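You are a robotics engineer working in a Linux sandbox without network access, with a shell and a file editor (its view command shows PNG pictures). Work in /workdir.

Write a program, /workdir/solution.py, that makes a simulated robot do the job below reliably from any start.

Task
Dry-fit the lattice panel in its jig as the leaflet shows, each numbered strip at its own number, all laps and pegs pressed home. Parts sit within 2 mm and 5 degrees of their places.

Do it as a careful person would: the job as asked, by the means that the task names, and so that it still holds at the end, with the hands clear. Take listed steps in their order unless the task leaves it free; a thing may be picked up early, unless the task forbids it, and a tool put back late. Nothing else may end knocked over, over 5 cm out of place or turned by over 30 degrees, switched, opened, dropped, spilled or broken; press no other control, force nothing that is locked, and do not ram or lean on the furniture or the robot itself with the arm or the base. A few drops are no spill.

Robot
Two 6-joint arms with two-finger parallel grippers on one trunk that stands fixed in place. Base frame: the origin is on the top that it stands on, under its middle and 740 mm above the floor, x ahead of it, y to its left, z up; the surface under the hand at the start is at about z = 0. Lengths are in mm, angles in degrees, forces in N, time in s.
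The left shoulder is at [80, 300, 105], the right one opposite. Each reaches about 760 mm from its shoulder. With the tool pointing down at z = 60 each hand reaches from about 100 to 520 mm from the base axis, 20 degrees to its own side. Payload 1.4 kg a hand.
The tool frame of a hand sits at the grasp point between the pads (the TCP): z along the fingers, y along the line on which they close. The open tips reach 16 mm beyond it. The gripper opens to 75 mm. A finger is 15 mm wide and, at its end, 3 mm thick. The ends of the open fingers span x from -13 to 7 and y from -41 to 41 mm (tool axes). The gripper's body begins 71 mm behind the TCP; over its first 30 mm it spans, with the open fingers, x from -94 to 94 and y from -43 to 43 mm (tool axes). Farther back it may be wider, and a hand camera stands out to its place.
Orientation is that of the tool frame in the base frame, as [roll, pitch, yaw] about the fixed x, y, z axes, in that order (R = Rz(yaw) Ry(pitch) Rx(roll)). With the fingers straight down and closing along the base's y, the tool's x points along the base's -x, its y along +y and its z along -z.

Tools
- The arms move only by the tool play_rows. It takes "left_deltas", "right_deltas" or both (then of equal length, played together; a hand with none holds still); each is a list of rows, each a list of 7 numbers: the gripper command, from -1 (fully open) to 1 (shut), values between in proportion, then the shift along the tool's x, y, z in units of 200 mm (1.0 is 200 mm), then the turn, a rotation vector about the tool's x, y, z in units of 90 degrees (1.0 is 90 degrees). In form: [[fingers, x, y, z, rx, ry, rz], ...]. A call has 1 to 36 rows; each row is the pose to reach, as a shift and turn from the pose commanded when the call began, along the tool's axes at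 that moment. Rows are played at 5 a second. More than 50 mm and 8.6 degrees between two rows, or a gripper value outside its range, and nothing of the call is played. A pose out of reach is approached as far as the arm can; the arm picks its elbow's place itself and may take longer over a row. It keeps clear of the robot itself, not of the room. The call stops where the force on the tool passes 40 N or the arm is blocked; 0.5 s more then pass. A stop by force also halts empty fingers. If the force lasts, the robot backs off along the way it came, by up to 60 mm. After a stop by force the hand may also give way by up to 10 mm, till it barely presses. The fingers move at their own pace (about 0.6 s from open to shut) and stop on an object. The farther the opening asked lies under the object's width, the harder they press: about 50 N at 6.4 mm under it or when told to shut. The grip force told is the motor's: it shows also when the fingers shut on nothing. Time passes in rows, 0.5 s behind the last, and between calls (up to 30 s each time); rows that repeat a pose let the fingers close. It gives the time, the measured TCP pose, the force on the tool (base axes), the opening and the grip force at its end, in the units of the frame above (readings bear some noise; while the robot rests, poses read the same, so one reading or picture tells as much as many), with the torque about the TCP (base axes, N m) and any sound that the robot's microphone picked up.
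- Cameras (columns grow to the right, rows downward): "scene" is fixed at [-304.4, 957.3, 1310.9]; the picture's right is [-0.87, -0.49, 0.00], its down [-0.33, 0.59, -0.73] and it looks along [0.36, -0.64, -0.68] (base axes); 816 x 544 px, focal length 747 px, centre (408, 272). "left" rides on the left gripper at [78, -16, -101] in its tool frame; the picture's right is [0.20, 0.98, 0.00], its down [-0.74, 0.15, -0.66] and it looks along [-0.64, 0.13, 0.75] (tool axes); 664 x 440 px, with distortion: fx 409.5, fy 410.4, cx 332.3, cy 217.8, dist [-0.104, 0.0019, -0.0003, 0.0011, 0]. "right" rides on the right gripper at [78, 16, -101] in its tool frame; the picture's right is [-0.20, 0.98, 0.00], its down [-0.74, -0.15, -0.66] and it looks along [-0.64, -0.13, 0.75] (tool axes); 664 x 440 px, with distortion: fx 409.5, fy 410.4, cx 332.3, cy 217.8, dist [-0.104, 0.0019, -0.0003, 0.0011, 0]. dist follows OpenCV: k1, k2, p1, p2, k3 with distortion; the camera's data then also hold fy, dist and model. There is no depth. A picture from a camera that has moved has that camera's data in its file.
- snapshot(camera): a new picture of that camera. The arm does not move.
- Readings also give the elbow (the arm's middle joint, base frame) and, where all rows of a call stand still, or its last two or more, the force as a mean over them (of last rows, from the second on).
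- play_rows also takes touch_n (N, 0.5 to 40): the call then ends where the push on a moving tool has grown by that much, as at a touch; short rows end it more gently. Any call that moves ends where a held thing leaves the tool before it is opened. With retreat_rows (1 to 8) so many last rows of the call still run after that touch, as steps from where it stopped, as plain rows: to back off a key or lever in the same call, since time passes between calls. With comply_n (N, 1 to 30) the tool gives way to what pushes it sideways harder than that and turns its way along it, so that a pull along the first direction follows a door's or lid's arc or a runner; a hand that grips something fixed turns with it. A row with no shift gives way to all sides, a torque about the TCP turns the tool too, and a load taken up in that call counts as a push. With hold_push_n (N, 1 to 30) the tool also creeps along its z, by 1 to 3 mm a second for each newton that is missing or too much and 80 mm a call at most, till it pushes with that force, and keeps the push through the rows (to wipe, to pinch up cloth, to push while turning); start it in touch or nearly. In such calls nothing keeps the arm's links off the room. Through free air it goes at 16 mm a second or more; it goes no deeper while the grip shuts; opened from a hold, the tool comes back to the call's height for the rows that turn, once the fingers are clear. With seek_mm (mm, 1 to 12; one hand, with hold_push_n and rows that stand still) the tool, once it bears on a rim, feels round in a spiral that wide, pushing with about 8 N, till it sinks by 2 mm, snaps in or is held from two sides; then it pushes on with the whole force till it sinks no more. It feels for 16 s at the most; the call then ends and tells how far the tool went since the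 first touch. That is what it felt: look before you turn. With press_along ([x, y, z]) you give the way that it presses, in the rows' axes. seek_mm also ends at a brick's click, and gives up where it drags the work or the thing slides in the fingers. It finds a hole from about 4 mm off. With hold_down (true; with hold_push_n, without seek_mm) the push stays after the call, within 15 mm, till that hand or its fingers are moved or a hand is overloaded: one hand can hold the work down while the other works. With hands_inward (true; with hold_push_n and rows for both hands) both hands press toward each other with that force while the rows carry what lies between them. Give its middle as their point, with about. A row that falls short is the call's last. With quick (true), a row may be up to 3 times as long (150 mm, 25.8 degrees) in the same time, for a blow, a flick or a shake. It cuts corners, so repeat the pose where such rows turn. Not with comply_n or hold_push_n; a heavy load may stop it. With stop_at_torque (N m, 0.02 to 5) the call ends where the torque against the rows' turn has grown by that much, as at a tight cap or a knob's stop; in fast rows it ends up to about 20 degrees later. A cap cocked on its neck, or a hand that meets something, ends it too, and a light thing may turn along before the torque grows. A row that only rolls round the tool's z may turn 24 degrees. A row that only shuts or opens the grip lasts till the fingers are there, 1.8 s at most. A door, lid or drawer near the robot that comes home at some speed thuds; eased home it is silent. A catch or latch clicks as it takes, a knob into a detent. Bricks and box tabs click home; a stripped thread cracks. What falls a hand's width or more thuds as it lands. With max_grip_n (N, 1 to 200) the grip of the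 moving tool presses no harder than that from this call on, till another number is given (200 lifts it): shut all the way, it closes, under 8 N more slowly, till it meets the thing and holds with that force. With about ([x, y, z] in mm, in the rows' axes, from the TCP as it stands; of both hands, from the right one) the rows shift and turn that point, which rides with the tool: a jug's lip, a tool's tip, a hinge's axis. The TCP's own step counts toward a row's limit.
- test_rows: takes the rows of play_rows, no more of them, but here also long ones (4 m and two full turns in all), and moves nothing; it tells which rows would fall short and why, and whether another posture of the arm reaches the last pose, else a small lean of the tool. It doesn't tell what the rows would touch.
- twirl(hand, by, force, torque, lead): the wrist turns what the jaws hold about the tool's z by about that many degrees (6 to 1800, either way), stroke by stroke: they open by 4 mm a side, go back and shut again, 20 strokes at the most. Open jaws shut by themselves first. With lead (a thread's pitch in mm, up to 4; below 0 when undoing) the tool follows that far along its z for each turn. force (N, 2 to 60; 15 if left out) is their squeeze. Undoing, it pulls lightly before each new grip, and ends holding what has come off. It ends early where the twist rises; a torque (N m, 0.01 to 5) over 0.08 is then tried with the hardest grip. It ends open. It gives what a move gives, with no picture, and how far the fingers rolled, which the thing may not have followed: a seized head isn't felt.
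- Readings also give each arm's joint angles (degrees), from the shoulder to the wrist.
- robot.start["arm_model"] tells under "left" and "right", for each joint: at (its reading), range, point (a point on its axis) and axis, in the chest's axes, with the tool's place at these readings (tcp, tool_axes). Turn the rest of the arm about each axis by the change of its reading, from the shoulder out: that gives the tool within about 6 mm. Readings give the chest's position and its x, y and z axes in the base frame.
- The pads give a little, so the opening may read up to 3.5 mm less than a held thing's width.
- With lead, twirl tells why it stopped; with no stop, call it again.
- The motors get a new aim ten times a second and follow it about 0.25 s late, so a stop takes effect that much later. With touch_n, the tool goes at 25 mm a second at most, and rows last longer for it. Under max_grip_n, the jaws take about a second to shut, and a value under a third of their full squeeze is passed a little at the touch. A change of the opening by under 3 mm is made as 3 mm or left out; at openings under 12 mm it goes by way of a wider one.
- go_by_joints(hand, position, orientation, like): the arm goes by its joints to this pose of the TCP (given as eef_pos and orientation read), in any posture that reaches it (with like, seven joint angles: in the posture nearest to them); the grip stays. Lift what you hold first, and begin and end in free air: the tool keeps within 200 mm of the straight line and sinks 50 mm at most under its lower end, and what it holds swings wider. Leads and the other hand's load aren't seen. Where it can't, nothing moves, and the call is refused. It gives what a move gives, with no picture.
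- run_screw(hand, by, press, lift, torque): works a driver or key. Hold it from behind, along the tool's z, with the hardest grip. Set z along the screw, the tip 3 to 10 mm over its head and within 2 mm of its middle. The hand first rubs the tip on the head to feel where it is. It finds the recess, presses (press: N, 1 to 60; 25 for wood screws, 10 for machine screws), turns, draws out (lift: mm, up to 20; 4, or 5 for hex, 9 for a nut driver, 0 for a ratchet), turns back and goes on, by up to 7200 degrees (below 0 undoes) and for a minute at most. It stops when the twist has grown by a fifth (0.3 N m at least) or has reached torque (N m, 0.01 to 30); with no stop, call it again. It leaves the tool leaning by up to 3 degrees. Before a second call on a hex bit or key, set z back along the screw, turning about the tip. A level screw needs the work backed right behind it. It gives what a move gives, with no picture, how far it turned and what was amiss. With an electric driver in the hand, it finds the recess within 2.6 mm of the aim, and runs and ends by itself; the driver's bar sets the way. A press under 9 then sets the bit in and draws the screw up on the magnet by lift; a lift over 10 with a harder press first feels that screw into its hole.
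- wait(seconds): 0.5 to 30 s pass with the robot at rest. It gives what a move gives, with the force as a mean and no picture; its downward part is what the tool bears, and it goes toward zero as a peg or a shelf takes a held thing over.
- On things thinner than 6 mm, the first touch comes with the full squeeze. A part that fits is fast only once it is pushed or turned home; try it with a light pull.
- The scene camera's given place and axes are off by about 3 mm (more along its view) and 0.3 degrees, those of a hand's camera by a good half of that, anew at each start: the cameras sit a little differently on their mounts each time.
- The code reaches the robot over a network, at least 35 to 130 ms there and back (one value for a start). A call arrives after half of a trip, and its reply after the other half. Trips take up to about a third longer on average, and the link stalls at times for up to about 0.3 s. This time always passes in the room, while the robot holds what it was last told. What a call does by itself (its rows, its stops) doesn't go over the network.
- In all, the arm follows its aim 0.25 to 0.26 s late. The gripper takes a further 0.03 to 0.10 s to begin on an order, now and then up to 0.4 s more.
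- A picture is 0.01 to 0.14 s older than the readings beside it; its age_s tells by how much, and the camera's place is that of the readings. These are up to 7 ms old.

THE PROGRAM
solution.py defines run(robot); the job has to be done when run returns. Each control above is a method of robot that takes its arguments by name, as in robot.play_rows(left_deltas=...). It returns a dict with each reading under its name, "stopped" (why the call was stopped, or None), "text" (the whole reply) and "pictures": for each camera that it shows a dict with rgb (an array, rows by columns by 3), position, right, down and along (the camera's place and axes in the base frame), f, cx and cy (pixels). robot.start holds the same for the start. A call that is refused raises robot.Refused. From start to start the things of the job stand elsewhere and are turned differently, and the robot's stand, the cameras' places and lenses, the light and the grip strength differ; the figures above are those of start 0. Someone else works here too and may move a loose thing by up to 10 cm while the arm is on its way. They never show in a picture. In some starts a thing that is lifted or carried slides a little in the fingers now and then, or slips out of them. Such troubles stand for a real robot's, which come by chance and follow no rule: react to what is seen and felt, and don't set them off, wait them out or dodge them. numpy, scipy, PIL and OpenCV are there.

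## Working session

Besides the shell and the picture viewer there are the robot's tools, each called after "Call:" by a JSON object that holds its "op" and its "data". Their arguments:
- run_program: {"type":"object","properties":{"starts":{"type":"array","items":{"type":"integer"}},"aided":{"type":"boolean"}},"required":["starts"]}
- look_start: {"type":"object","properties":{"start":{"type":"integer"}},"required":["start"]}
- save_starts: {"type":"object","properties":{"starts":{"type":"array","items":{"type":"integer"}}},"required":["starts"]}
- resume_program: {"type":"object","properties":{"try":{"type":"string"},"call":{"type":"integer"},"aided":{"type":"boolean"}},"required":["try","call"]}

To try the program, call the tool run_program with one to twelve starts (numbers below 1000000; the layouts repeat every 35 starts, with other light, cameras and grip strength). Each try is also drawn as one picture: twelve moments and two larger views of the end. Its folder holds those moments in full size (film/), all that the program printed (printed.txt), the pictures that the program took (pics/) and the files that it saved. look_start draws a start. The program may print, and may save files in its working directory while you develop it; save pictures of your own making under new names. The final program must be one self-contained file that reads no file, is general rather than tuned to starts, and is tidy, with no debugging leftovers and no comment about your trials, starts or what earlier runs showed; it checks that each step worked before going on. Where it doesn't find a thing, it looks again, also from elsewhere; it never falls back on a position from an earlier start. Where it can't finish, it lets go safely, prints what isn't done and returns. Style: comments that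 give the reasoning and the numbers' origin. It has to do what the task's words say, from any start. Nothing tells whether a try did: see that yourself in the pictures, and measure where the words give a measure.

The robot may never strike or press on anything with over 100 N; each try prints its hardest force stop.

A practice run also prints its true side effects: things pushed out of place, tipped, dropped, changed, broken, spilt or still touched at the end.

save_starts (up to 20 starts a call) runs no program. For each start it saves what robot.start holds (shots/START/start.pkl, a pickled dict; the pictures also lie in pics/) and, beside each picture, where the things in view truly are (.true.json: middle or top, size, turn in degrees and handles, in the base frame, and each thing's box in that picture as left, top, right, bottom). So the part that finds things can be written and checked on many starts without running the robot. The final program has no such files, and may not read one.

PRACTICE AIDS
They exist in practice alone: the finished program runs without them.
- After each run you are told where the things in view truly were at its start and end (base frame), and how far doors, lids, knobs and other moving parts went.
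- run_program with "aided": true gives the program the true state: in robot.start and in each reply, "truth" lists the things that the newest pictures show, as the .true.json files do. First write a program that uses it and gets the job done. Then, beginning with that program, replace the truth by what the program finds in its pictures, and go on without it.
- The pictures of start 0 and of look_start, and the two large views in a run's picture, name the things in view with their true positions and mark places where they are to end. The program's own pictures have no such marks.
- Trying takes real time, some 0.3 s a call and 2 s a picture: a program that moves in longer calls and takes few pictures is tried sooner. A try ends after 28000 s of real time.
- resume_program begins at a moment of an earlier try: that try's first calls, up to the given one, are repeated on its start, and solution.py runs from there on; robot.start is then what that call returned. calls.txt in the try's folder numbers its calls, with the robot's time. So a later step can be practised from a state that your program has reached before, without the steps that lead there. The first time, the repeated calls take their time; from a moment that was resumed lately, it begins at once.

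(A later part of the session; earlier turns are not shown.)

```bash
cd /workdir && wc -l src/*.py dev/*.py && cat src/a_*.py src/b_*.py
```

```text
    72 src/a_geometry.py
   211 src/b_things.py
   231 src/c_vision.py
   357 src/d_arm.py
   127 src/e_finding.py
   156 src/f_planning.py
   348 src/g_workshop.py
   155 src/h_handling.py
   180 src/j_job.py
   101 dev/base.py
    44 dev/boot.py
    35 dev/cal0.py
    67 dev/dbg.py
    16 dev/e1.py
    15 dev/e2.py
    10 dev/e3.py
    24 dev/e4.py
     9 dev/fing.py
    52 dev/geo0.py
    18 dev/geo1.py
    14 dev/geo2.py
    61 dev/geo3.py
    39 dev/kin0.py
    32 dev/lib.py
    13 dev/mont.py
    34 dev/ovl.py
    16 dev/rect.py
    22 dev/stat.py
    18 dev/tri.py
   150 dev/vis0.py
     9 dev/x1.py
     3 dev/x2.py
    25 dev/x3.py
    21 dev/x4.py
    17 dev/xlib.py
  2702 total
"""Dry-fits the lattice panel: stiles, rails, pegs, numbered cross strips, long strips.

Lengths are in mm, angles in degrees, forces in N. The world frame is the jig's: its origin lies
on the bench under the jig's middle, y runs along the stiles toward number 1, and z is up.
"""
import itertools

import cv2
import numpy as np
from scipy.optimize import linear_sum_assignment
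from scipy.spatial import ConvexHull
from scipy.spatial.transform import Rotation

# ------------------------------------------------------------------------------------------------
# Poses (4 x 4 matrices; all helpers also take stacks of them)
# ------------------------------------------------------------------------------------------------

X, Y, Z = range(3)
norm = np.linalg.norm


def pose(place=(0, 0, 0), axes=np.eye(3)):
    place = np.asarray(place, float)
    T = np.zeros(np.broadcast_shapes(place.shape[:-1], np.shape(axes)[:-2]) + (4, 4))
    T[..., :3, :3], T[..., :3, 3], T[..., 3, 3] = axes, place, 1
    return T


def shift(x=0, y=0, z=0):
    return pose(np.stack(np.broadcast_arrays(x, y, z), -1))


def up(T, height):
    return shift(z=height) @ T


def turn(axis, degrees):
    c, s = np.cos(np.radians(degrees)), np.sin(np.radians(degrees))
    i, j = (axis + 1) % 3, (axis + 2) % 3
    T = np.zeros(np.shape(c) + (4, 4))
    T[..., i, i], T[..., i, j], T[..., j, i], T[..., j, j] = c, -s, s, c
    T[..., axis, axis] = T[..., 3, 3] = 1
    return T


def inv(T):
    axes = np.swapaxes(T[..., :3, :3], -1, -2)
    return pose(-(axes @ T[..., :3, 3:])[..., 0], axes)


def apply(T, points):
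    """Maps points (N x 3) by a pose, or by each pose of a stack."""
    moved = np.asarray(points, float) @ np.swapaxes(T[..., :3, :3], -1, -2)
    return moved + (T[:3, 3] if T.ndim == 2 else T[..., None, :3, 3])


def twist(x):
    """The pose of a shift x[:3] and a rotation vector x[3:]."""
    x = np.asarray(x, float)
    axes = Rotation.from_rotvec(np.radians(x[..., 3:]).reshape(-1, 3)).as_matrix()
    return pose(x[..., :3], axes.reshape(x.shape[:-1] + (3, 3)))


def untwist(T):
    vector = Rotation.from_matrix(T[..., :3, :3].reshape(-1, 3, 3)).as_rotvec(degrees=True)
    return np.concatenate([T[..., :3, 3], vector.reshape(T.shape[:-2] + (3,))], -1)


def variances(*deviations):
    return np.diag(np.square(deviations, dtype=float))


# ------------------------------------------------------------------------------------------------
# The kit and the room. All sizes were measured in pictures from the robot's cameras.
# ------------------------------------------------------------------------------------------------

BENCH, PINE, PLY, WOOD, DOWEL, INK, STEEL, HOLE, BLACK, PAPER = range(10)
COLOURS = np.array([(100, 104, 102), (178, 152, 88), (182, 165, 128), (135, 90, 68),
                    (160, 120, 82), (100, 84, 40), (125, 125, 112), (45, 30, 24), (50, 50, 48),
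                    (170, 170, 160)], float)

PITCH = 36        # of the lattice
TALLY = 3.7       # from one tally bar to the next, on the jig and on the strips
FLOOR = 12        # the jig's floor
FENCE = 18        # top of its fences
FRAME = 28        # top of stiles and rails in the jig
POCKET = (83.5, 173.5)
BENCH_AREA = (-395, 425, -600, 600)


class Shape:
    """Convex pieces to draw, points on their edges to measure, and blocks to keep clear of."""

    def __init__(self):
        self.pieces, self.blocks = [], []
        self.corners = np.zeros((0, 3))
        self.edges = np.zeros((0, 7))  # point, direction, material if it outlines a flat mark

    def hull(self, corners, material):
        corners = np.asarray(corners, float)
        planes = np.unique(ConvexHull(corners).equations.round(6), axis=0)
        self.pieces.append((corners, planes, material))
        self.corners = np.vstack([self.corners, corners])

    def line(self, a, b, step=3.1, mark=-1):
        a, b = np.array(a, float), np.array(b, float)
        count = max(1, round(norm(b - a) / step))
        rows = [np.r_[a + (b - a) * (k + .5) / count, (b - a) / norm(b - a), mark]
                for k in range(count)]
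        self.edges = np.vstack([self.edges, rows])

    def loft(self, rings, material, step=3.1):
        """A convex piece through polygons of equally many corners."""
        self.hull(np.vstack(rings), material)
        for ring in rings:
            for a, b in zip(ring, np.roll(ring, 1, 0)):
                self.line(a, b, step)
        for lower, upper in zip(rings, rings[1:]):
            for a, b in zip(lower, upper):
                self.line(a, b, step)

    def box(self, xs, ys, zs, material, step=3.1):
        outline = [(xs[0], ys[0]), (xs[1], ys[0]), (xs[1], ys[1]), (xs[0], ys[1])]
        self.loft([[(x, y, z) for x, y in outline] for z in zs], material, step)

    def disc(self, x, y, z, radius, material):
        rim = circle(radius, z) + (x, y, 0)
        for a, b in zip(rim, np.roll(rim, 1, 0)):
            self.line(a, b, mark=material)


def circle(radius, z):
    angles = np.radians(np.arange(0, 360, 30))
    return np.c_[radius * 1.02 * np.cos(angles), radius * 1.02 * np.sin(angles), np.full(12, z)]


def lands(half, cuts, width):
    """The stretches of -half..half that are left between cuts of that width."""
    ends = [-half] + [cut + side * width / 2 for cut in cuts for side in (-1, 1)] + [half]
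    return list(zip(ends[::2], ends[1::2]))


def block(xs, ys, zs):
    """An obstacle: pose of its middle, half sizes, and a radius that it is blown up by."""
    return pose(np.mean([xs, ys, zs], 1)), np.ptp([xs, ys, zs], axis=1) / 2, 0


def capsule(a, b, radius):
    a, b = np.array(a, float), np.array(b, float)
    axes = np.linalg.svd((b - a)[None])[2].T
    return pose((a + b) / 2, axes), np.array([norm(b - a) / 2, 0, 0]), radius


NUMBER_Y = {n: (4 - n) * PITCH for n in range(1, 8)}
CROSS_SLOTS = [shift(25 + 41 * k, 290, 7) @ turn(Z, 90) for k in range(-3, 4)]
LONG_SLOTS = [shift(170 + 19 * k, 0, 7) @ turn(Z, 90) for k in (-1, 1)]
PEG_SLOTS = [shift(25 + 45 * k, 405, 5) for k in (-1.5, -.5, .5, 1.5)]
CORNERS = [shift(x, y, FLOOR) for y in (-157, 157) for x in (67, -67)]


def jig_shape():
    shape = Shape()
    base = (-111.5, 111.5), (-189.5, 189.5), (0, FLOOR)
    shape.box(*base, PLY, 6)
    shape.blocks.append(block(*base))
    for side in (-1, 1):
        for axis, outer, half in ((X, 109.5, 187.5), (Y, 187.5, POCKET[X])):
            inner = POCKET[axis]  # with a lead-in chamfer, 1.6 wide and 2.1 high
            profile = np.array([(inner, FLOOR), (outer, FLOOR), (outer, FENCE),
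                                (inner + 1.6, FENCE), (inner, FENCE - 2.1)]) * (side, 1)
            shape.loft([np.insert(profile, 1 - axis, end, 1) for end in (-half, half)], PINE, 5)
            spans = [(side * inner, side * outer), (-half, half)][::1 - 2 * axis]
            shape.blocks.append(block(*spans, (FLOOR, FENCE)))
        for y in (-165.2, 165.2):
            shape.disc(side * 97.5, y, FENCE, 3.6, STEEL)
        for number, middle in NUMBER_Y.items():
            for y in middle + TALLY * (np.arange(number) - (number - 1) / 2):
                shape.line((side * 87, y, FENCE), (side * 92, y, FENCE), 2.5, INK)
    return shape


def rack_shape(slots, half_x, half_y, half_slot):
    """A board of 12 mm with slots along y, 7.5 wide and 5 deep."""
    shape = Shape()
    x, y = np.mean(slots, 0)[:2, 3]
    xs = (x - half_x, x + half_x)
    shape.box(xs, (y - half_y, y + half_y), (0, 7), PINE, 6)
    shape.blocks.append(block(xs, (y - half_y, y + half_y), (0, 12)))
    for a, b in lands(half_x, [slot[0, 3] - x for slot in slots], 7.5):
        shape.box((x + a, x + b), (y - half_slot, y + half_slot), (7, 12), PINE, 6)
    for side in (-1, 1):
        shape.box(xs, (y + side * half_slot, y + side * half_y), (7, 12), PINE, 6)
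    return shape


def peg_block_shape():
    shape = Shape()
    spans = (-65, 115), (389, 421), (0, 16)
    shape.box(*spans, PINE, 4)
    shape.blocks.append(block(*spans))
    return shape


def leaflet_shape():
    """The leaflet leans back behind the long strips. It only hides things and is in the way."""
    shape = Shape()
    shape.hull([(x, y, z) for x, z in ((212, 0), (390, 260), (425, 260), (425, 0))
                for y in (-220, 220)], PAPER)
    face = shift(215) @ turn(Y, 36) @ shift(60, 0, 150)
    shape.blocks.append((face, np.array([60, 218, 155]), 0))
    return shape


def room_shape():
    shape = Shape()
    far = (-2000, 2000)
    shape.blocks = [block((428, 900), far, far),                # the wall behind the leaflet
                    block(far, (-1200, -608), far),             # the wall beside the loose parts
                    block((-220, 430), (625, 1500), (0, 50)),   # the kit on the next table
                    block((200, 430), (690, 1500), (0, 260))]   # and its leaflet
    return shape


def frame_shape(half, shoulder, notches, lap):
    """A stile or rail: 32 x 16, notches 7 deep on its +y side, a half lap at each end."""
    shape = Shape()
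    shape.box((-shoulder, shoulder), (-16, 9), (0, 16), WOOD)
    for xs in lands(shoulder, notches, 7.2):
        shape.box(xs, (9, 16), (0, 16), WOOD)
    for side in (-1, 1):
        shape.box((side * shoulder, side * half), (-16, 16), lap, WOOD)
        shape.disc(side * (half - 16), 0, lap[1], 4.1, HOLE)
    return shape


def strip_shape(half, notches, back, teeth):
    """A strip of 6 x 18 on edge: unbroken over the heights of back, notched over those of teeth."""
    shape = Shape()
    shape.box((-half, half), (-3, 3), back, WOOD)
    for xs in lands(half, notches, 6.8):
        shape.box(xs, (-3, 3), teeth, WOOD)
    return shape


def peg_shape():
    shape = Shape()
    shape.loft([circle(2.8, 0), circle(4, 1.5), circle(4, 33.5), circle(2.8, 35)], DOWEL)
    return shape


class Kind:
    """A kind of part. Its frame lies under its middle, with x along its length.

    holds: where along x the fingers find unbroken sides; depth: how far down they may reach
    before a rack or fence is in the way; alike: the turns that leave the part as it was.
    """

    def __init__(self, name, count, shape, holds, depth, alike):
        self.name, self.count, self.shape = name, count, shape
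        self.holds, self.depth, self.alike = holds, depth, alike
        self.length, self.width, self.height = np.ptp(shape.corners, axis=0)
        self.weight = 5.5e-6 * self.length * self.width * self.height  # hardwood, less the notches
        shape.blocks.append(block(*zip(shape.corners.min(0), shape.corners.max(0))))


SEVEN, TWO = sorted(NUMBER_Y.values()), (-PITCH / 2, PITCH / 2)
STILE = Kind('stile', 2, frame_shape(173, 140.6, SEVEN, (0, 8)),
             (-90, -54, -18, 18, 54, 90), 8, turn(Z, [0]))
RAIL = Kind('rail', 2, frame_shape(83, 50.4, TWO, (8, 16)), (-36, 0, 36), 8, turn(Z, [0]))
PEG = Kind('peg', 4, peg_shape(), (0,), 14, turn(Z, np.arange(0, 360, 15)))
CROSS = Kind('cross strip', 7, strip_shape(57.5, TWO, (0, 8.7), (8.7, 18)),
             (-34, -5, 0, 5, 34), 10.5, turn(Z, [0, 180]))
LONG = Kind('long strip', 2, strip_shape(147.5, SEVEN, (9.3, 18), (0, 9.3)),
            (-90, -54, -18, 18, 54, 90), 10.5, turn(Z, [0, 180]))
KINDS = (STILE, RAIL, PEG, CROSS, LONG)
SLOTS = {CROSS: CROSS_SLOTS, LONG: LONG_SLOTS, PEG: PEG_SLOTS}

FIXTURE = [(shape, pose()) for shape in (
    jig_shape(), rack_shape(CROSS_SLOTS, 140, 66, 59.5), rack_shape(LONG_SLOTS, 30, 162, 149.5),
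    peg_block_shape())]
LEAFLET, ROOM = (leaflet_shape(), pose()), (room_shape(), pose())
```

```bash
cd /workdir && cat src/c_*.py src/d_*.py
```

```text
# ------------------------------------------------------------------------------------------------
# Pictures: casting rays at the model, and fitting its edges to those in a picture.
# A "thing" is a pair (shape, pose); "xy" is a ray's direction in the camera's axes, at z = 1.
# ------------------------------------------------------------------------------------------------

LUMA = np.array([.299, .587, .114])
# Brightness and two colour differences; those are weighted up as wood differs mainly in hue.
YCC = np.array([LUMA, 3 * ((1, 0, 0) - LUMA), 2 * ((0, 0, 1) - LUMA)])
TONES = COLOURS @ YCC.T
RANDOM = np.random.default_rng(0)


class View:
    """One picture. told: the camera's pose as reported; camera: its best known world pose."""

    def __init__(self, picture):
        self.rgb = picture['rgb'].astype('f4')
        self.ycc = cv2.transform(self.rgb, YCC)
        self.f = picture['f']
        self.size = np.array(self.rgb.shape[1::-1])
        self.matrix = np.array([[self.f, 0, picture['cx']],
                                [0, picture.get('fy', self.f), picture['cy']], [0, 0, 1]])
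        self.dist = np.array(picture.get('dist', np.zeros(5)), float)
        axes = np.array([picture['right'], picture['down'], picture['along']]).T
        self.told = self.camera = pose(picture['position'], Rotation.from_matrix(axes).as_matrix())
        self.hand = []  # the gripper and what it holds, where they show in the picture
        soft = np.log(cv2.GaussianBlur(self.rgb, (0, 0), .7) + 4)
        self.hue = soft[..., :2] - soft[..., 1:]  # log of red / green and of green / blue
        self.grey = np.zeros(2)                   # the hue that the grey bench has here

    def pixel(self, xy):
        x, y = xy[..., 0], xy[..., 1]
        k1, k2, p1, p2 = self.dist[:4]
        r2 = np.minimum(x * x + y * y, 2.5)  # the polynomial folds back far outside the picture
        radial = 1 + k1 * r2 + k2 * r2 * r2
        bent = np.stack([x * radial + 2 * p1 * x * y + p2 * (r2 + 2 * x * x),
                         y * radial + 2 * p2 * x * y + p1 * (r2 + 2 * y * y)], -1)
        return bent * self.matrix.diagonal()[:2] + self.matrix[:2, 2]

    def inside(self, xy, border=3):
        pixel = self.pixel(xy)
        return ((pixel >= border) & (pixel <= self.size - 1 - border)).all(-1)

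    def project(self, points):
        local = apply(inv(self.camera), points)
        return local[..., :2] / np.maximum(local[..., 2:], 1), local[..., 2]

    def grid(self, step):
        """The rays of every step-th pixel, as rows by columns."""
        pixels = np.stack(np.meshgrid(*(np.arange(0., n, step) for n in self.size)), -1)
        rays = cv2.undistortPoints(pixels.reshape(-1, 1, 2), self.matrix, self.dist)
        return rays.reshape(pixels.shape)

    def sample(self, image, xy):
        """The image's values along rays that are given as rows by columns."""
        return cv2.remap(image, self.pixel(xy).astype('f4'), None, cv2.INTER_CUBIC,
                         borderMode=cv2.BORDER_REPLICATE)

    def redness(self):
        """About 0.28 on the parts, 0.16 on the pegs, and under 0.09 on jig, racks and bench."""
        return ((self.hue - self.grey) @ (1, -.35)).astype('f4')

    def yellowness(self):
        """About 0.35 on pine, 0.15 on plywood, and 0 on the bench."""
        return ((self.hue - self.grey) @ (-.35, 1)).astype('f4')

    def on_plane(self, xy, z):
        rays = np.c_[xy, np.ones(len(xy))] @ self.camera[:3, :3].T
        return self.camera[:3, 3] + rays * (z - self.camera[2, 3]) / np.minimum(rays[:, 2:], -1e-3)


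def cast(camera, things, xy, shrink=0.):
    """For each ray: depth, material, how far the face points up, and which thing it meets."""
    rays = np.c_[xy, np.ones(len(xy))]
    depth = -(camera[2, 3] + shrink) / np.minimum(rays @ camera[2, :3], -1e-3)
    material, up, which = np.full(len(xy), BENCH), np.ones(len(xy)), np.full(len(xy), -1)
    world = inv(camera)

    def near(corners, x, y):
        if corners[:, 2].max() < 5:
            return np.zeros(0, int)
        spots = corners[:, :2] / np.maximum(corners[:, 2:], 1)
        low, high = spots.min(0), spots.max(0)
        return np.flatnonzero((x >= low[0]) & (x <= high[0]) & (y >= low[1]) & (y <= high[1]))

    for number, (shape, T) in enumerate(things):
        M = world @ T
        subset = near(apply(M, shape.corners), rays[:, 0], rays[:, 1])
        if not len(subset):
            continue
        eye, x, y, local = inv(M)[:3, 3], rays[subset, 0], rays[subset, 1], rays[subset] @ M[:3, :3]
        for corners, planes, stuff in shape.pieces:
            j = near(apply(M, corners), x, y)
            if not len(j):
                continue
            slope = planes[:, :3] @ local[j].T
            slope[np.abs(slope) < 1e-9] = 1e-9
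            t = -(planes[:, :3] @ eye + planes[:, 3] + shrink)[:, None] / slope
            entries = np.where(slope < 0, t, -1e9)
            entry, leave = entries.max(0), np.where(slope > 0, t, 1e9).min(0)
            hit = (entry < leave) & (entry > 0) & (entry < depth[subset[j]])
            i = subset[j[hit]]
            depth[i], material[i], which[i] = entry[hit], stuff, number
            up[i] = planes[entries[:, hit].argmax(0), :3] @ T[2, :3]
    return depth, material, up, which


def heights_of(things, points):
    """How high the things reach over some points."""
    far = 1e6
    xy = points.reshape(-1, 3)[:, :2] * (1, -1) / far
    return far - cast(shift(z=far) @ turn(X, 180), things, xy)[0]


class Edges:
    """The points on a group's edges that should show, with the colour step across each."""

    def __init__(self, view, group, others, limit=900):
        camera, things = view.camera, group + others
        rows = np.vstack([np.c_[apply(T, shape.edges[:, :3]), shape.edges[:, 3:6] @ T[:3, :3].T,
                                shape.edges[:, 6]] for shape, T in group])
        xy, depth = view.project(rows[:, :3])
        along = rows[:, 3:6] @ camera[:3, :3]
        along = along[:, :2] - xy * along[:, 2:]
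        keep = np.flatnonzero((depth > 30) & view.inside(xy, 4) & (norm(along, axis=1) > .25))
        keep = keep[cast(camera, things, xy[keep], .15)[0] > depth[keep]]
        rows, xy, depth, along = rows[keep], xy[keep], depth[keep], along[keep]
        along /= norm(along, axis=1, keepdims=True)
        across = along[:, ::-1] * (-1, 1)

        # Paint the model at four spots across the edge. Light comes from above, so upright faces
        # are about half as bright. Only a clear step with nothing else close to it is of use.
        spots = xy[:, None] + np.array([-2.6, -.7, .7, 2.6])[:, None] / view.f * across[:, None]
        behind, material, up, _ = (a.reshape(-1, 4)
                                   for a in cast(camera, things, spots.reshape(-1, 2)))
        tone = TONES[material] * (.48 + .52 * up.clip(0, 1))[..., None]
        mark = rows[:, 6].astype(int)
        tone[mark >= 0, :2] = TONES[mark[mark >= 0], None]
        steps = np.diff(tone, axis=1) / ((tone[:, 1:, :1] + tone[:, :-1, :1]) / 2 + 10)
        size = norm(steps, axis=2)
        keep = np.flatnonzero((size[:, 1] > .3) & (size[:, ::2].max(1, initial=0) < .2)
                              & (behind.min(1, initial=1e9) > depth - 12))
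        if len(keep) > limit:
            keep = keep[np.linspace(0, len(keep) - 1, limit).astype(int)]
        self.view, self.count = view, len(keep)
        self.points, self.xy, self.depth = rows[keep, :3], xy[keep], depth[keep]
        self.along, self.across = along[keep], across[keep]
        self.step, self.thin = steps[keep, 1], mark[keep] == INK

    def jacobian(self, frame):
        """Pixels that each point moves across its edge for a twist of the group about frame."""
        gradient = np.c_[self.across, -(self.across * self.xy).sum(1)]
        gradient = gradient * (self.view.f / self.depth[:, None]) @ self.view.camera[:3, :3].T
        gradient = gradient @ frame[:3, :3]
        return np.c_[gradient, np.radians(np.cross(apply(inv(frame), self.points), gradient))]

    def search(self, reach):
        """For each point, the four best fitting steps within reach: score and offset (pixels)."""
        view = self.view
        offsets = np.arange(-reach - 3, reach + 4)
        rays = self.xy[:, None] + offsets[:, None] * self.across[:, None] / view.f
        line = sum(view.sample(view.ycc, rays + t * self.along[:, None] / view.f)
                   for t in (-1, 0, 1)) / 3
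        change = line[:, 4:] - line[:, :-4]  # the cameras blur colour more than brightness
        change[..., 0] = line[:, 3:-1, 0] - line[:, 1:-3, 0]
        change[self.thin] = ((line[:, 4:] + line[:, :-4]) / 2 - line[:, 2:-2])[self.thin]
        level = np.maximum(line[:, 3:-1, 0] + line[:, 1:-3, 0], 0) / 2 + 10
        wanted = self.step.copy()
        wanted[self.thin, 1:] = 0
        wanted /= norm(wanted, axis=1, keepdims=True) + 1e-9
        response = np.einsum('nkc,nc->nk', change, wanted)
        agreement = (response / (norm(change, axis=2) + .1)).clip(0, 1) ** 3
        strength = (response / level - .04) / (.3 * norm(self.step, axis=1, keepdims=True))
        a, b, c = response[:, :-2], response[:, 1:-1], response[:, 2:]
        score = ((b >= a) & (b > c) & view.inside(rays[:, 3:-3], 2)) * \
            (strength.clip(0, 1) * agreement)[:, 1:-1]
        offset = offsets[3:-3] + ((c - a) / (2 * np.maximum(2 * b - a - c, 1e-4))).clip(-.5, .5)
        best = np.argsort(-score, axis=1)[:, :4]
        return np.take_along_axis(score, best, 1), np.take_along_axis(offset, best, 1)


class Fit:
    """The twist x about frame that lays a rigid group of things on the picture.

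    prior: the covariance that x has beforehand. information: what the picture tells about x.
    share: how many of the count edge points were found, from 0 to about 0.85.
    """

    def __init__(self, view, group, others, frame, prior):
        self.x, self.information, self.share, self.count = np.zeros(6), np.zeros((6, 6)), 0., 0
        self.move = pose()
        for first in (True, False, False):
            edges = Edges(view, [(shape, self.move @ T) for shape, T in group], others)
            if edges.count < 8:
                self.share = self.count = 0
                return
            self.improve(edges, edges.jacobian(frame @ twist(self.x)), prior, first)
            self.move = frame @ twist(self.x) @ inv(frame)

    def improve(self, edges, J, prior, first):
        spread = np.percentile(np.sqrt(np.einsum('ni,ij,nj->n', J, prior, J)), 80)
        reach = int(np.clip(2.5 * spread, 4, 70)) if first else 4
        score, offset = edges.search(reach)
        guesses, widths = np.zeros((1, 6)), (1.5, 1, .7, .7)
        if reach > 4:
            # Notches and tallies repeat, so the nearest edge may be the wrong one: draw many
            # twists from the prior, and follow up those that bring most points near an edge.
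            guesses = RANDOM.multivariate_normal(np.zeros(6), prior, 80 * reach)
            guesses[0] = 0
            bins = np.arange(-reach - 8, reach + 9)
            nearness = (score[..., None] * np.exp(-(offset[..., None] - bins) ** 2 / 18)).max(1)
            index = (np.rint(guesses @ J.T).astype(int) - bins[0]).clip(0, len(bins) - 1)
            guesses = guesses[np.argsort(-nearness[np.arange(len(J)), index].sum(1))[:24]]
            widths = (4, 3, 3, 2, 2, 1.5, 1.5, 1, 1, .7)
        # Neighbouring points err alike: all together count as 40 at most, of 0.5 pixels each.
        noise, firmness = .25 * max(1, edges.count / 40), np.linalg.inv(prior)
        for width in widths:
            misses = offset - (guesses @ J.T)[..., None]
            weights = score * np.exp(-misses ** 2 / (2 * width ** 2))
            best = weights.argmax(2)[..., None]
            weights, misses = (np.take_along_axis(a, best, 2)[..., 0] for a in (weights, misses))
            information = (J.T * weights[:, None]) @ J / noise
            pull = (weights * misses) @ J / noise - (self.x + guesses) @ firmness
            guesses = guesses + np.linalg.solve(information + firmness, pull[..., None])[..., 0]
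        unlikely = np.einsum('hi,ij,hj->h', self.x + guesses, firmness, self.x + guesses)
        best = np.argmax(weights.sum(1) - 2 * noise * unlikely)
        self.x = untwist(twist(self.x) @ twist(guesses[best]))
        self.information, self.edges, self.weights = information[best], edges, weights[best]
        self.share, self.count = weights[best].mean(), edges.count


# ------------------------------------------------------------------------------------------------
# An arm's build: the joint axes of robot.start['arm_model'], the gripper as pictures show it
# ------------------------------------------------------------------------------------------------

SIDES = {'left': 1, 'right': -1}
UPPER_ARM, FOREARM, WRIST = 264, (-60, 245), 74
DOWN = turn(Y, 180)                     # tool axes with the fingers pointing down
TOOL = shift(-44, 0, -166.3) @ DOWN     # the TCP lies 44 mm beside the roll axis
TIP = 16                                # from the TCP to the fingertips
# Where the hand cameras are told to sit, in the tool's axes.
MOUNTS = {'left': twist([78.4, -15.8, -101.5, -34.354, -27.971, 74.70]),
          'right': twist([78.4, 15.9, -101.5, -29.514, -36.2475, 96.824])}
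# The joints' ranges; the elbow is straight at 14 degrees, and is kept well bent.
LOWEST, HIGHEST = np.array([-148, -88, 26, -88, -88, -118]), np.array([148, 118, 175, 88, 88, 118])


def links(q):
    """The frames behind the six joints, seen from the arm's root; the last one is the tool's."""
    q = np.moveaxis(q, -1, 0)
    return list(itertools.accumulate(
        [turn(Z, q[0]), shift(20) @ turn(Y, q[1]), shift(z=UPPER_ARM) @ turn(Y, q[2]),
         shift(FOREARM[0], 0, FOREARM[1]) @ turn(Y, q[3] - 180), shift(z=-WRIST) @ turn(X, q[4]),
         turn(Z, q[5]) @ TOOL], np.matmul))


def joints(tool):
    """The joint angles for a tool pose seen from the root, elbow up; NaN where out of reach."""
    flange = tool @ inv(TOOL)
    x, y, z = np.moveaxis(flange[..., :3, 3], -1, 0)
    swing = np.arctan2(y, x)
    M = turn(Z, -np.degrees(swing)) @ flange
    pitch = np.arctan2(M[..., 0, 2], M[..., 2, 2])
    out, up = np.hypot(x, y) - 20 + WRIST * np.sin(pitch), z + WRIST * np.cos(pitch)
    forearm = np.hypot(*FOREARM)
    cosine = (out ** 2 + up ** 2 - UPPER_ARM ** 2 - forearm ** 2) / (2 * UPPER_ARM * forearm)
    bend = np.arccos(np.where(np.abs(cosine) <= 1, cosine, np.nan))
    shoulder = np.arctan2(out, up) - np.arctan2(forearm * np.sin(bend),
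                                                UPPER_ARM + forearm * cosine)
    elbow = bend + np.arctan2(-FOREARM[0], FOREARM[1])
    return np.degrees(np.stack([swing, shoulder, elbow, pitch + np.pi - shoulder - elbow,
                                np.arcsin(-M[..., 1, 2].clip(-1, 1)),
                                np.arctan2(M[..., 1, 0], M[..., 1, 1])], -1))


def leeway(q):
    """Degrees to the nearest joint limit."""
    return np.nan_to_num(np.minimum(q - LOWEST, HIGHEST - q).min(-1), nan=-99)


def torques(frames, point, force):
    """What a force at a point does to each joint (N m), all seen from the arm's root."""
    axes = np.stack([T[..., :3, axis] for T, axis in zip(frames, (Z, Y, Y, Y, X))]
                    + [-frames[5][..., :3, Z]], -2)
    pivots = np.stack([T[..., :3, 3] for T in frames[:5] + frames[4:5]], -2)
    return (np.cross(point[..., None, :] - pivots, force) * axes).sum(-1) / 1000


def own_weight(q):
    """The joint torques of the arm's own weight. Rough masses do, as only their trend is used."""
    frames = links(q)
    _, shoulder, elbow, wrist, yaw, tool = (T[..., :3, 3] for T in frames)
    masses = ((1, (shoulder + elbow) / 2, 1.4), (2, (elbow + wrist) / 2, 1), (3, yaw, .4),
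              (5, .36 * tool + .64 * yaw, .9))
    return sum(torques(frames, point, (0, 0, -9.81 * kg)) * (np.arange(6) <= last)
               for last, point, kg in masses)


# A finger by its cross-sections: tool z, x of its back edge, thickness. Its front is at x = 5.5.
FINGER = np.array([(16, -6, 2.7), (-10, -22, 8.5), (-35, -48, 19), (-62, -94, 30)])


def gripper_shape(opening):
    """What the gripper hides in its own camera's picture, with 2 mm to spare."""
    shape = Shape()
    for side in (-1, 1):
        rings = [[(x, side * (opening / 2 + y), z + 2) for x in (back - 2, 7.5)
                  for y in (-2, thickness + 2)] for z, back, thickness in FINGER]
        for lower, upper in zip(rings, rings[1:]):
            shape.hull(lower + upper, BLACK)
        shape.hull([(x, side * y, z) for x in (-94, 7.5) for z in (-52, -80)
                    for y in (opening / 2 - 2, opening / 2 + 29)], BLACK)
    shape.hull([(x, y - opening / 2, z) for x in (-3, 7) for y in (-28, 38) for z in (-61, -75)],
               BLACK)
    shape.hull([(x, y, z) for x in (0, 5) for y in (-70, 70) for z in (-68, -90)], BLACK)
    return shape


def hand_balls(side, opening):
    """Balls (x, y, z, radius) that fill the hand, in the tool's axes; bulky bits get some room."""
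    balls = []
    for z in (14.6, 11, 6.5, 1, -6, -14, -24, -37, -54):
        back, thickness = (np.interp(-z, -FINGER[:, 0], FINGER[:, k]) for k in (1, 2))
        radius = thickness / 2
        balls += [(x, sign * (opening / 2 + radius), z, radius) for sign in (-1, 1)
                  for x in np.linspace(back + radius, 5.5 - radius, 4)]
    balls += [(x, y, -77, 19) for x in (-80, -44, -8) for y in (-32, 0, 32)]
    balls += [(-44, 0, z, 38) for z in (-110, -145)]
    balls += [(x, -SIDES[side] * 16, -115, radius) for x, radius in ((20, 14), (50, 14), (87, 27))]
    return np.array(balls)


# Balls that fill the arm, for each link of links() in its own axes, with 5 mm to spare.
LINK_BALLS = {1: [(0, 0, z, 45) for z in (70, 135, 200)] + [(0, 0, 264, 62)],
              2: [(-55, 0, 35, 55), (-60, 0, 105, 43), (-60, 0, 175, 40), (-60, 0, 245, 45)],
              3: [(0, 0, -WRIST, 42), (85, 0, -WRIST, 46)]}
# Folded up and back, the arm is clear of the bench, of the walls and of the other arm's work.
PARKED = np.array([20, -45, 100, 84, 0, 0])


class Calibration:
    """Where the tool truly is for given readings, learnt from pictures of the jig.

    The unknowns, six of each, with what is usual for these arms: the pose of the root, the
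    joints' zero errors, their bending under load (degrees per N m), their play (degrees to either
    side), and the pose of the camera on its mount.
    """

    USUAL = np.array([0] * 12 + [0, .04, 0, .75, .8, 0] + [.13, .04, .03, .05, .06, .03] + [0] * 6)
    SPREAD = np.array([8, 8, 5, .7, .7, .7, 1.5, 1, 1, 2.5, 3, 3, 0, .04, .06, .3, .3, 0,
                       .06, .03, .03, .03, .03, .03, 1.2, 1.2, 1.2, .17, .17, .17])
    SCATTER = np.array([.3, .3, .3, .06, .06, .06])  # what this model leaves unexplained

    def __init__(self, root, mount):
        self.nominal_root, self.nominal_mount = root, mount
        self.z = np.zeros(len(self.USUAL))  # the unknowns, in units of their spread
        self.covariance = np.eye(len(self.z))
        self.sightings = []

    def unknowns(self, z=None):
        return np.split(self.USUAL + self.SPREAD * (self.z if z is None else z), 5, -1)

    @property
    def root(self):
        return self.nominal_root @ twist(self.unknowns()[0])

    @property
    def mount(self):
        return self.nominal_mount @ twist(self.unknowns()[4])

    def true_joints(self, q, heading=0, z=None):
        _, zero, bending, play, _ = self.unknowns(z)
        return q + zero + bending * own_weight(q) - play * heading

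    def readings(self, true, heading=0):
        q = 2 * true - self.true_joints(true, heading)
        return q + true - self.true_joints(q, heading)

    def tool(self, q, heading=0):
        return self.root @ links(self.true_joints(q, heading))[-1]

    def camera(self, q, heading, z):
        root, *_, mount = self.unknowns(z)
        return (self.nominal_root @ twist(root) @ links(self.true_joints(q, heading, z))[-1]
                @ self.nominal_mount @ twist(mount))

    def slopes(self, q, heading):
        """The camera's poses for stacked readings, and their twists for each unknown."""
        step = 1e-3
        trials = self.z + np.vstack([0 * self.z, step * np.eye(len(self.z))])
        cameras = self.camera(q[:, None], heading[:, None], trials)
        twists = untwist(inv(cameras[:, :1]) @ cameras[:, 1:])
        return cameras[:, 0], twists.swapaxes(1, 2) / step

    def expect(self, q, heading):
        """The camera's pose, and the covariance of a twist about it."""
        (camera,), (J,) = self.slopes(q[None], heading[None])
        return camera, J @ self.covariance @ J.T + variances(*2 * self.SCATTER)

    def learn(self, q, heading, camera, information):
        """Adds a measured camera pose. Those taken near the newest one count most."""
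        self.sightings.append((q, heading, camera, np.linalg.inv(information + 1e-6 * np.eye(6))))
        qs, headings, cameras, covariances = (np.array(a) for a in zip(*self.sightings))
        distance = np.tanh(norm(qs - q, axis=1) / 30)
        firmness = np.linalg.inv(covariances + variances(*self.SCATTER)
                                 * (1 + 8 * distance[:, None, None]))
        for count in range(4):
            expected, J = self.slopes(qs, headings)
            misses = untwist(inv(expected) @ cameras)
            surprise = np.einsum('ni,nij,nj->n', misses, firmness, misses) if count else 0 * distance
            weighted = J.swapaxes(1, 2) @ firmness / (1 + surprise / 16)[:, None, None]
            self.covariance = np.linalg.inv((weighted @ J).sum(0) + np.eye(len(self.z)))
            self.z = self.z + self.covariance @ ((weighted @ misses[..., None]).sum(0)[:, 0]
                                                 - self.z)


class Trouble(Exception):
    """A step didn't go as planned; the caller looks again and makes a new plan."""


class Arm:
    """Moves one arm along paths of joint readings. Poses given to it are true world poses."""

    FRICTION = np.array([.18, .55, .35, .22, .22, .25])  # degrees by which the joints trail
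    STIFFNESS = np.radians([80, 80, 80, 10, 10, 10])  # N m per degree of that trailing

    def __init__(self, robot, side):
        self.robot, self.side = robot, side
        self.root = shift(60, 300 * SIDES[side], 105)  # in the base frame
        self.calibration = self.load = None
        self.heading = np.zeros(6)  # which way each joint last moved, -1 to 1
        self.opening = 75
        self.read(robot.start)
        self.plan = self.aim = self.q  # where the joints should be, and what they are told
        self.adrift = True             # the pose that the robot counts rows from isn't known

    def read(self, reply):
        axes = Rotation.from_euler('xyz', reply[self.side + '_orientation'], degrees=True)
        self.q = joints(inv(self.root) @ pose(reply[self.side + '_eef_pos'], axes.as_matrix()))
        self.gap = reply[self.side + '_opening']
        self.force = np.array(reply[self.side + '_contact_force'])

    @property
    def tool(self):
        return self.calibration.tool(self.q, self.heading)

    @property
    def planned(self):
        return self.calibration.tool(self.plan, self.heading)

    def solve(self, tools, heading=0):
        true = joints(inv(self.calibration.root) @ tools)
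        return self.calibration.readings(true, heading)

    def anchor(self):
        """Rows count from the commanded pose; go_by_joints is the way to set that outright."""
        tool = self.root @ links(self.plan)[-1]
        angles = Rotation.from_matrix(tool[:3, :3]).as_euler('xyz', degrees=True)
        try:
            self.read(self.robot.go_by_joints(hand=self.side, position=tool[:3, 3].tolist(),
                                              orientation=angles.tolist()))
        except self.robot.Refused:
            return
        self.aim, self.adrift = self.plan, False

    def play(self, aims):
        """Sends joint aims as rows, five a second, with more in between where steps are long."""
        tools = links(np.array([self.aim, *aims]))[-1]
        steps = untwist(inv(tools[:-1]) @ tools[1:])
        counts = np.maximum(norm(steps[:, :3], axis=1) / 46, norm(steps[:, 3:], axis=1) / 8) + 1
        aims = np.vstack([np.linspace(a, b, int(count) + 1)[1:]
                          for a, b, count in zip([self.aim, *aims], aims, counts)])
        for start in range(0, len(aims), 36):
            batch = np.array(aims[start:start + 36])
            steps = untwist(inv(links(self.aim)[-1]) @ links(batch)[-1])
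            rows = np.c_[np.full(len(batch), 1 - self.opening / 37.5),
                         steps[:, :3] / 200, steps[:, 3:] / 90]
            before = self.q
            try:
                reply = self.robot.play_rows(**{self.side + '_deltas': rows.tolist()})
            except self.robot.Refused as refusal:
                self.plan = self.aim
                raise Trouble(f'the {self.side} arm refused a move: {refusal}')
            self.read(reply)
            # A joint turns back only once its aim has crossed the band of friction.
            follower = before
            for aim in batch:
                moved = follower.clip(aim - self.FRICTION, aim + self.FRICTION) - follower
                follower, self.heading = follower + moved, (self.heading + moved / .15).clip(-1, 1)
            self.aim = batch[-1]
            if reply['stopped'] or 'out of reach' in reply['text']:
                self.plan = self.aim = self.q
                self.adrift = True
                raise Trouble(f'the {self.side} arm was stopped: {reply["stopped"] or "at its reach"}')
            if self.load and not self.holds(self.load[0].kind):
                self.plan = self.aim
                raise Trouble(f'the {self.load[0].kind.name} has slipped out of the fingers')

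    def follow(self, path, extra=0):
        """Plays a path with each aim a little ahead of its joint, to make up for the friction."""
        lead = (self.aim - self.plan - self.bearing(self.plan)).clip(-self.FRICTION, self.FRICTION)
        aims = []
        for step in np.diff([self.plan, *path], axis=0):
            lead = (lead + step / .08 * self.FRICTION).clip(-self.FRICTION, self.FRICTION)
            aims.append(lead)
        self.plan = path[-1]
        self.play(path + np.array(aims) + self.bearing(path) + extra)

    def bearing(self, q):
        """How far the aims have to lie beyond the joints to carry the load."""
        if not self.load:
            return 0
        part, seat = self.load
        frames = links(q)
        return torques(frames, (frames[-1] @ seat)[..., :3, 3], (0, 0, part.kind.weight)) \
            / self.STIFFNESS

    def sweep(self, waypoints):
        """Goes through waypoints by the joints, easing in and out so that no corner is cut."""
        path = []
        for a, b in zip([self.plan, *waypoints], waypoints):
            tools = links(np.linspace(a, b, 11))[-1]
            steps = untwist(inv(tools[:-1]) @ tools[1:])
            # Rows may be 50 mm and 8.6 degrees apart; the easing is 1.5 times as fast mid-way.
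            rows = 15 * max(norm(steps[:, :3], axis=1).max() / 42,
                            norm(steps[:, 3:], axis=1).max() / 7.2)
            t = np.linspace(0, 1, int(rows) + 3)[1:, None]
            path += list(a + (b - a) * t * t * (3 - 2 * t))
        self.follow(np.array(path + path[-1:]))

    def line(self, target, step=8):
        """The readings along a straight line of the tool, so many mm apart at the most."""
        start = self.planned
        way = untwist(inv(start) @ target)
        count = int(max(norm(way[:3]) / step, norm(way[3:]) / step * 3)) + 1
        path = self.solve(start @ twist(way * np.arange(1, count + 1)[:, None] / count),
                          self.heading)
        if leeway(path).min() < 0:
            raise Trouble(f'the {self.side} arm does not reach that far')
        return path

    def move(self, *targets, step=8):
        start, path = self.plan, []
        try:
            for target in targets:
                path += list(self.line(target, step))
                self.plan = path[-1]
        finally:
            self.plan = start
        self.follow(np.array(path + path[-1:]))

    def descend(self, tool, heights):
        """Comes down over a pose in stages, each making up for half of what the last one missed.

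        That leaves about 0.6 mm of error. Returns the pose to aim at in place of tool.
        """
        trim = np.zeros(6)
        for height in heights:
            self.move(up(tool, height) @ twist(trim), step=3)
            trim = (trim - untwist(inv(up(tool, height)) @ self.tool) / 2).clip(-3, 3)
        return tool @ twist(trim)

    def exert(self, T, loads):
        """Holds the planned pose while pushing at T: rows of forces and a torque about its z."""
        frames = links(self.calibration.true_joints(self.plan))
        T = inv(self.calibration.root) @ T
        units = [torques(frames, T[:3, 3], T[:3, axis]) for axis in (X, Y, Z)]
        units.append(torques(frames, T[:3, 3] + 1000 * T[:3, X], T[:3, Y]) - units[Y])
        self.play(self.plan + self.bearing(self.plan) + loads @ np.array(units) / self.STIFFNESS)

    def relax(self):
        """Takes all push off the joints."""
        self.plan = self.q
        self.play([self.q] * 2)

    def grip(self, opening):
        """Moves the fingers. Aims that lead would let the arm creep on as they shake it."""
        self.opening, self.plan = opening, self.q
        self.play([self.q] * 3)

    def holds(self, kind):
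        return -3.6 < self.gap - kind.width < 2  # the pads give by up to 3.5 mm

    def offset(self, T):
        """Where the held part is, as a twist from T."""
        return untwist(inv(T) @ self.tool @ self.load[1])
```

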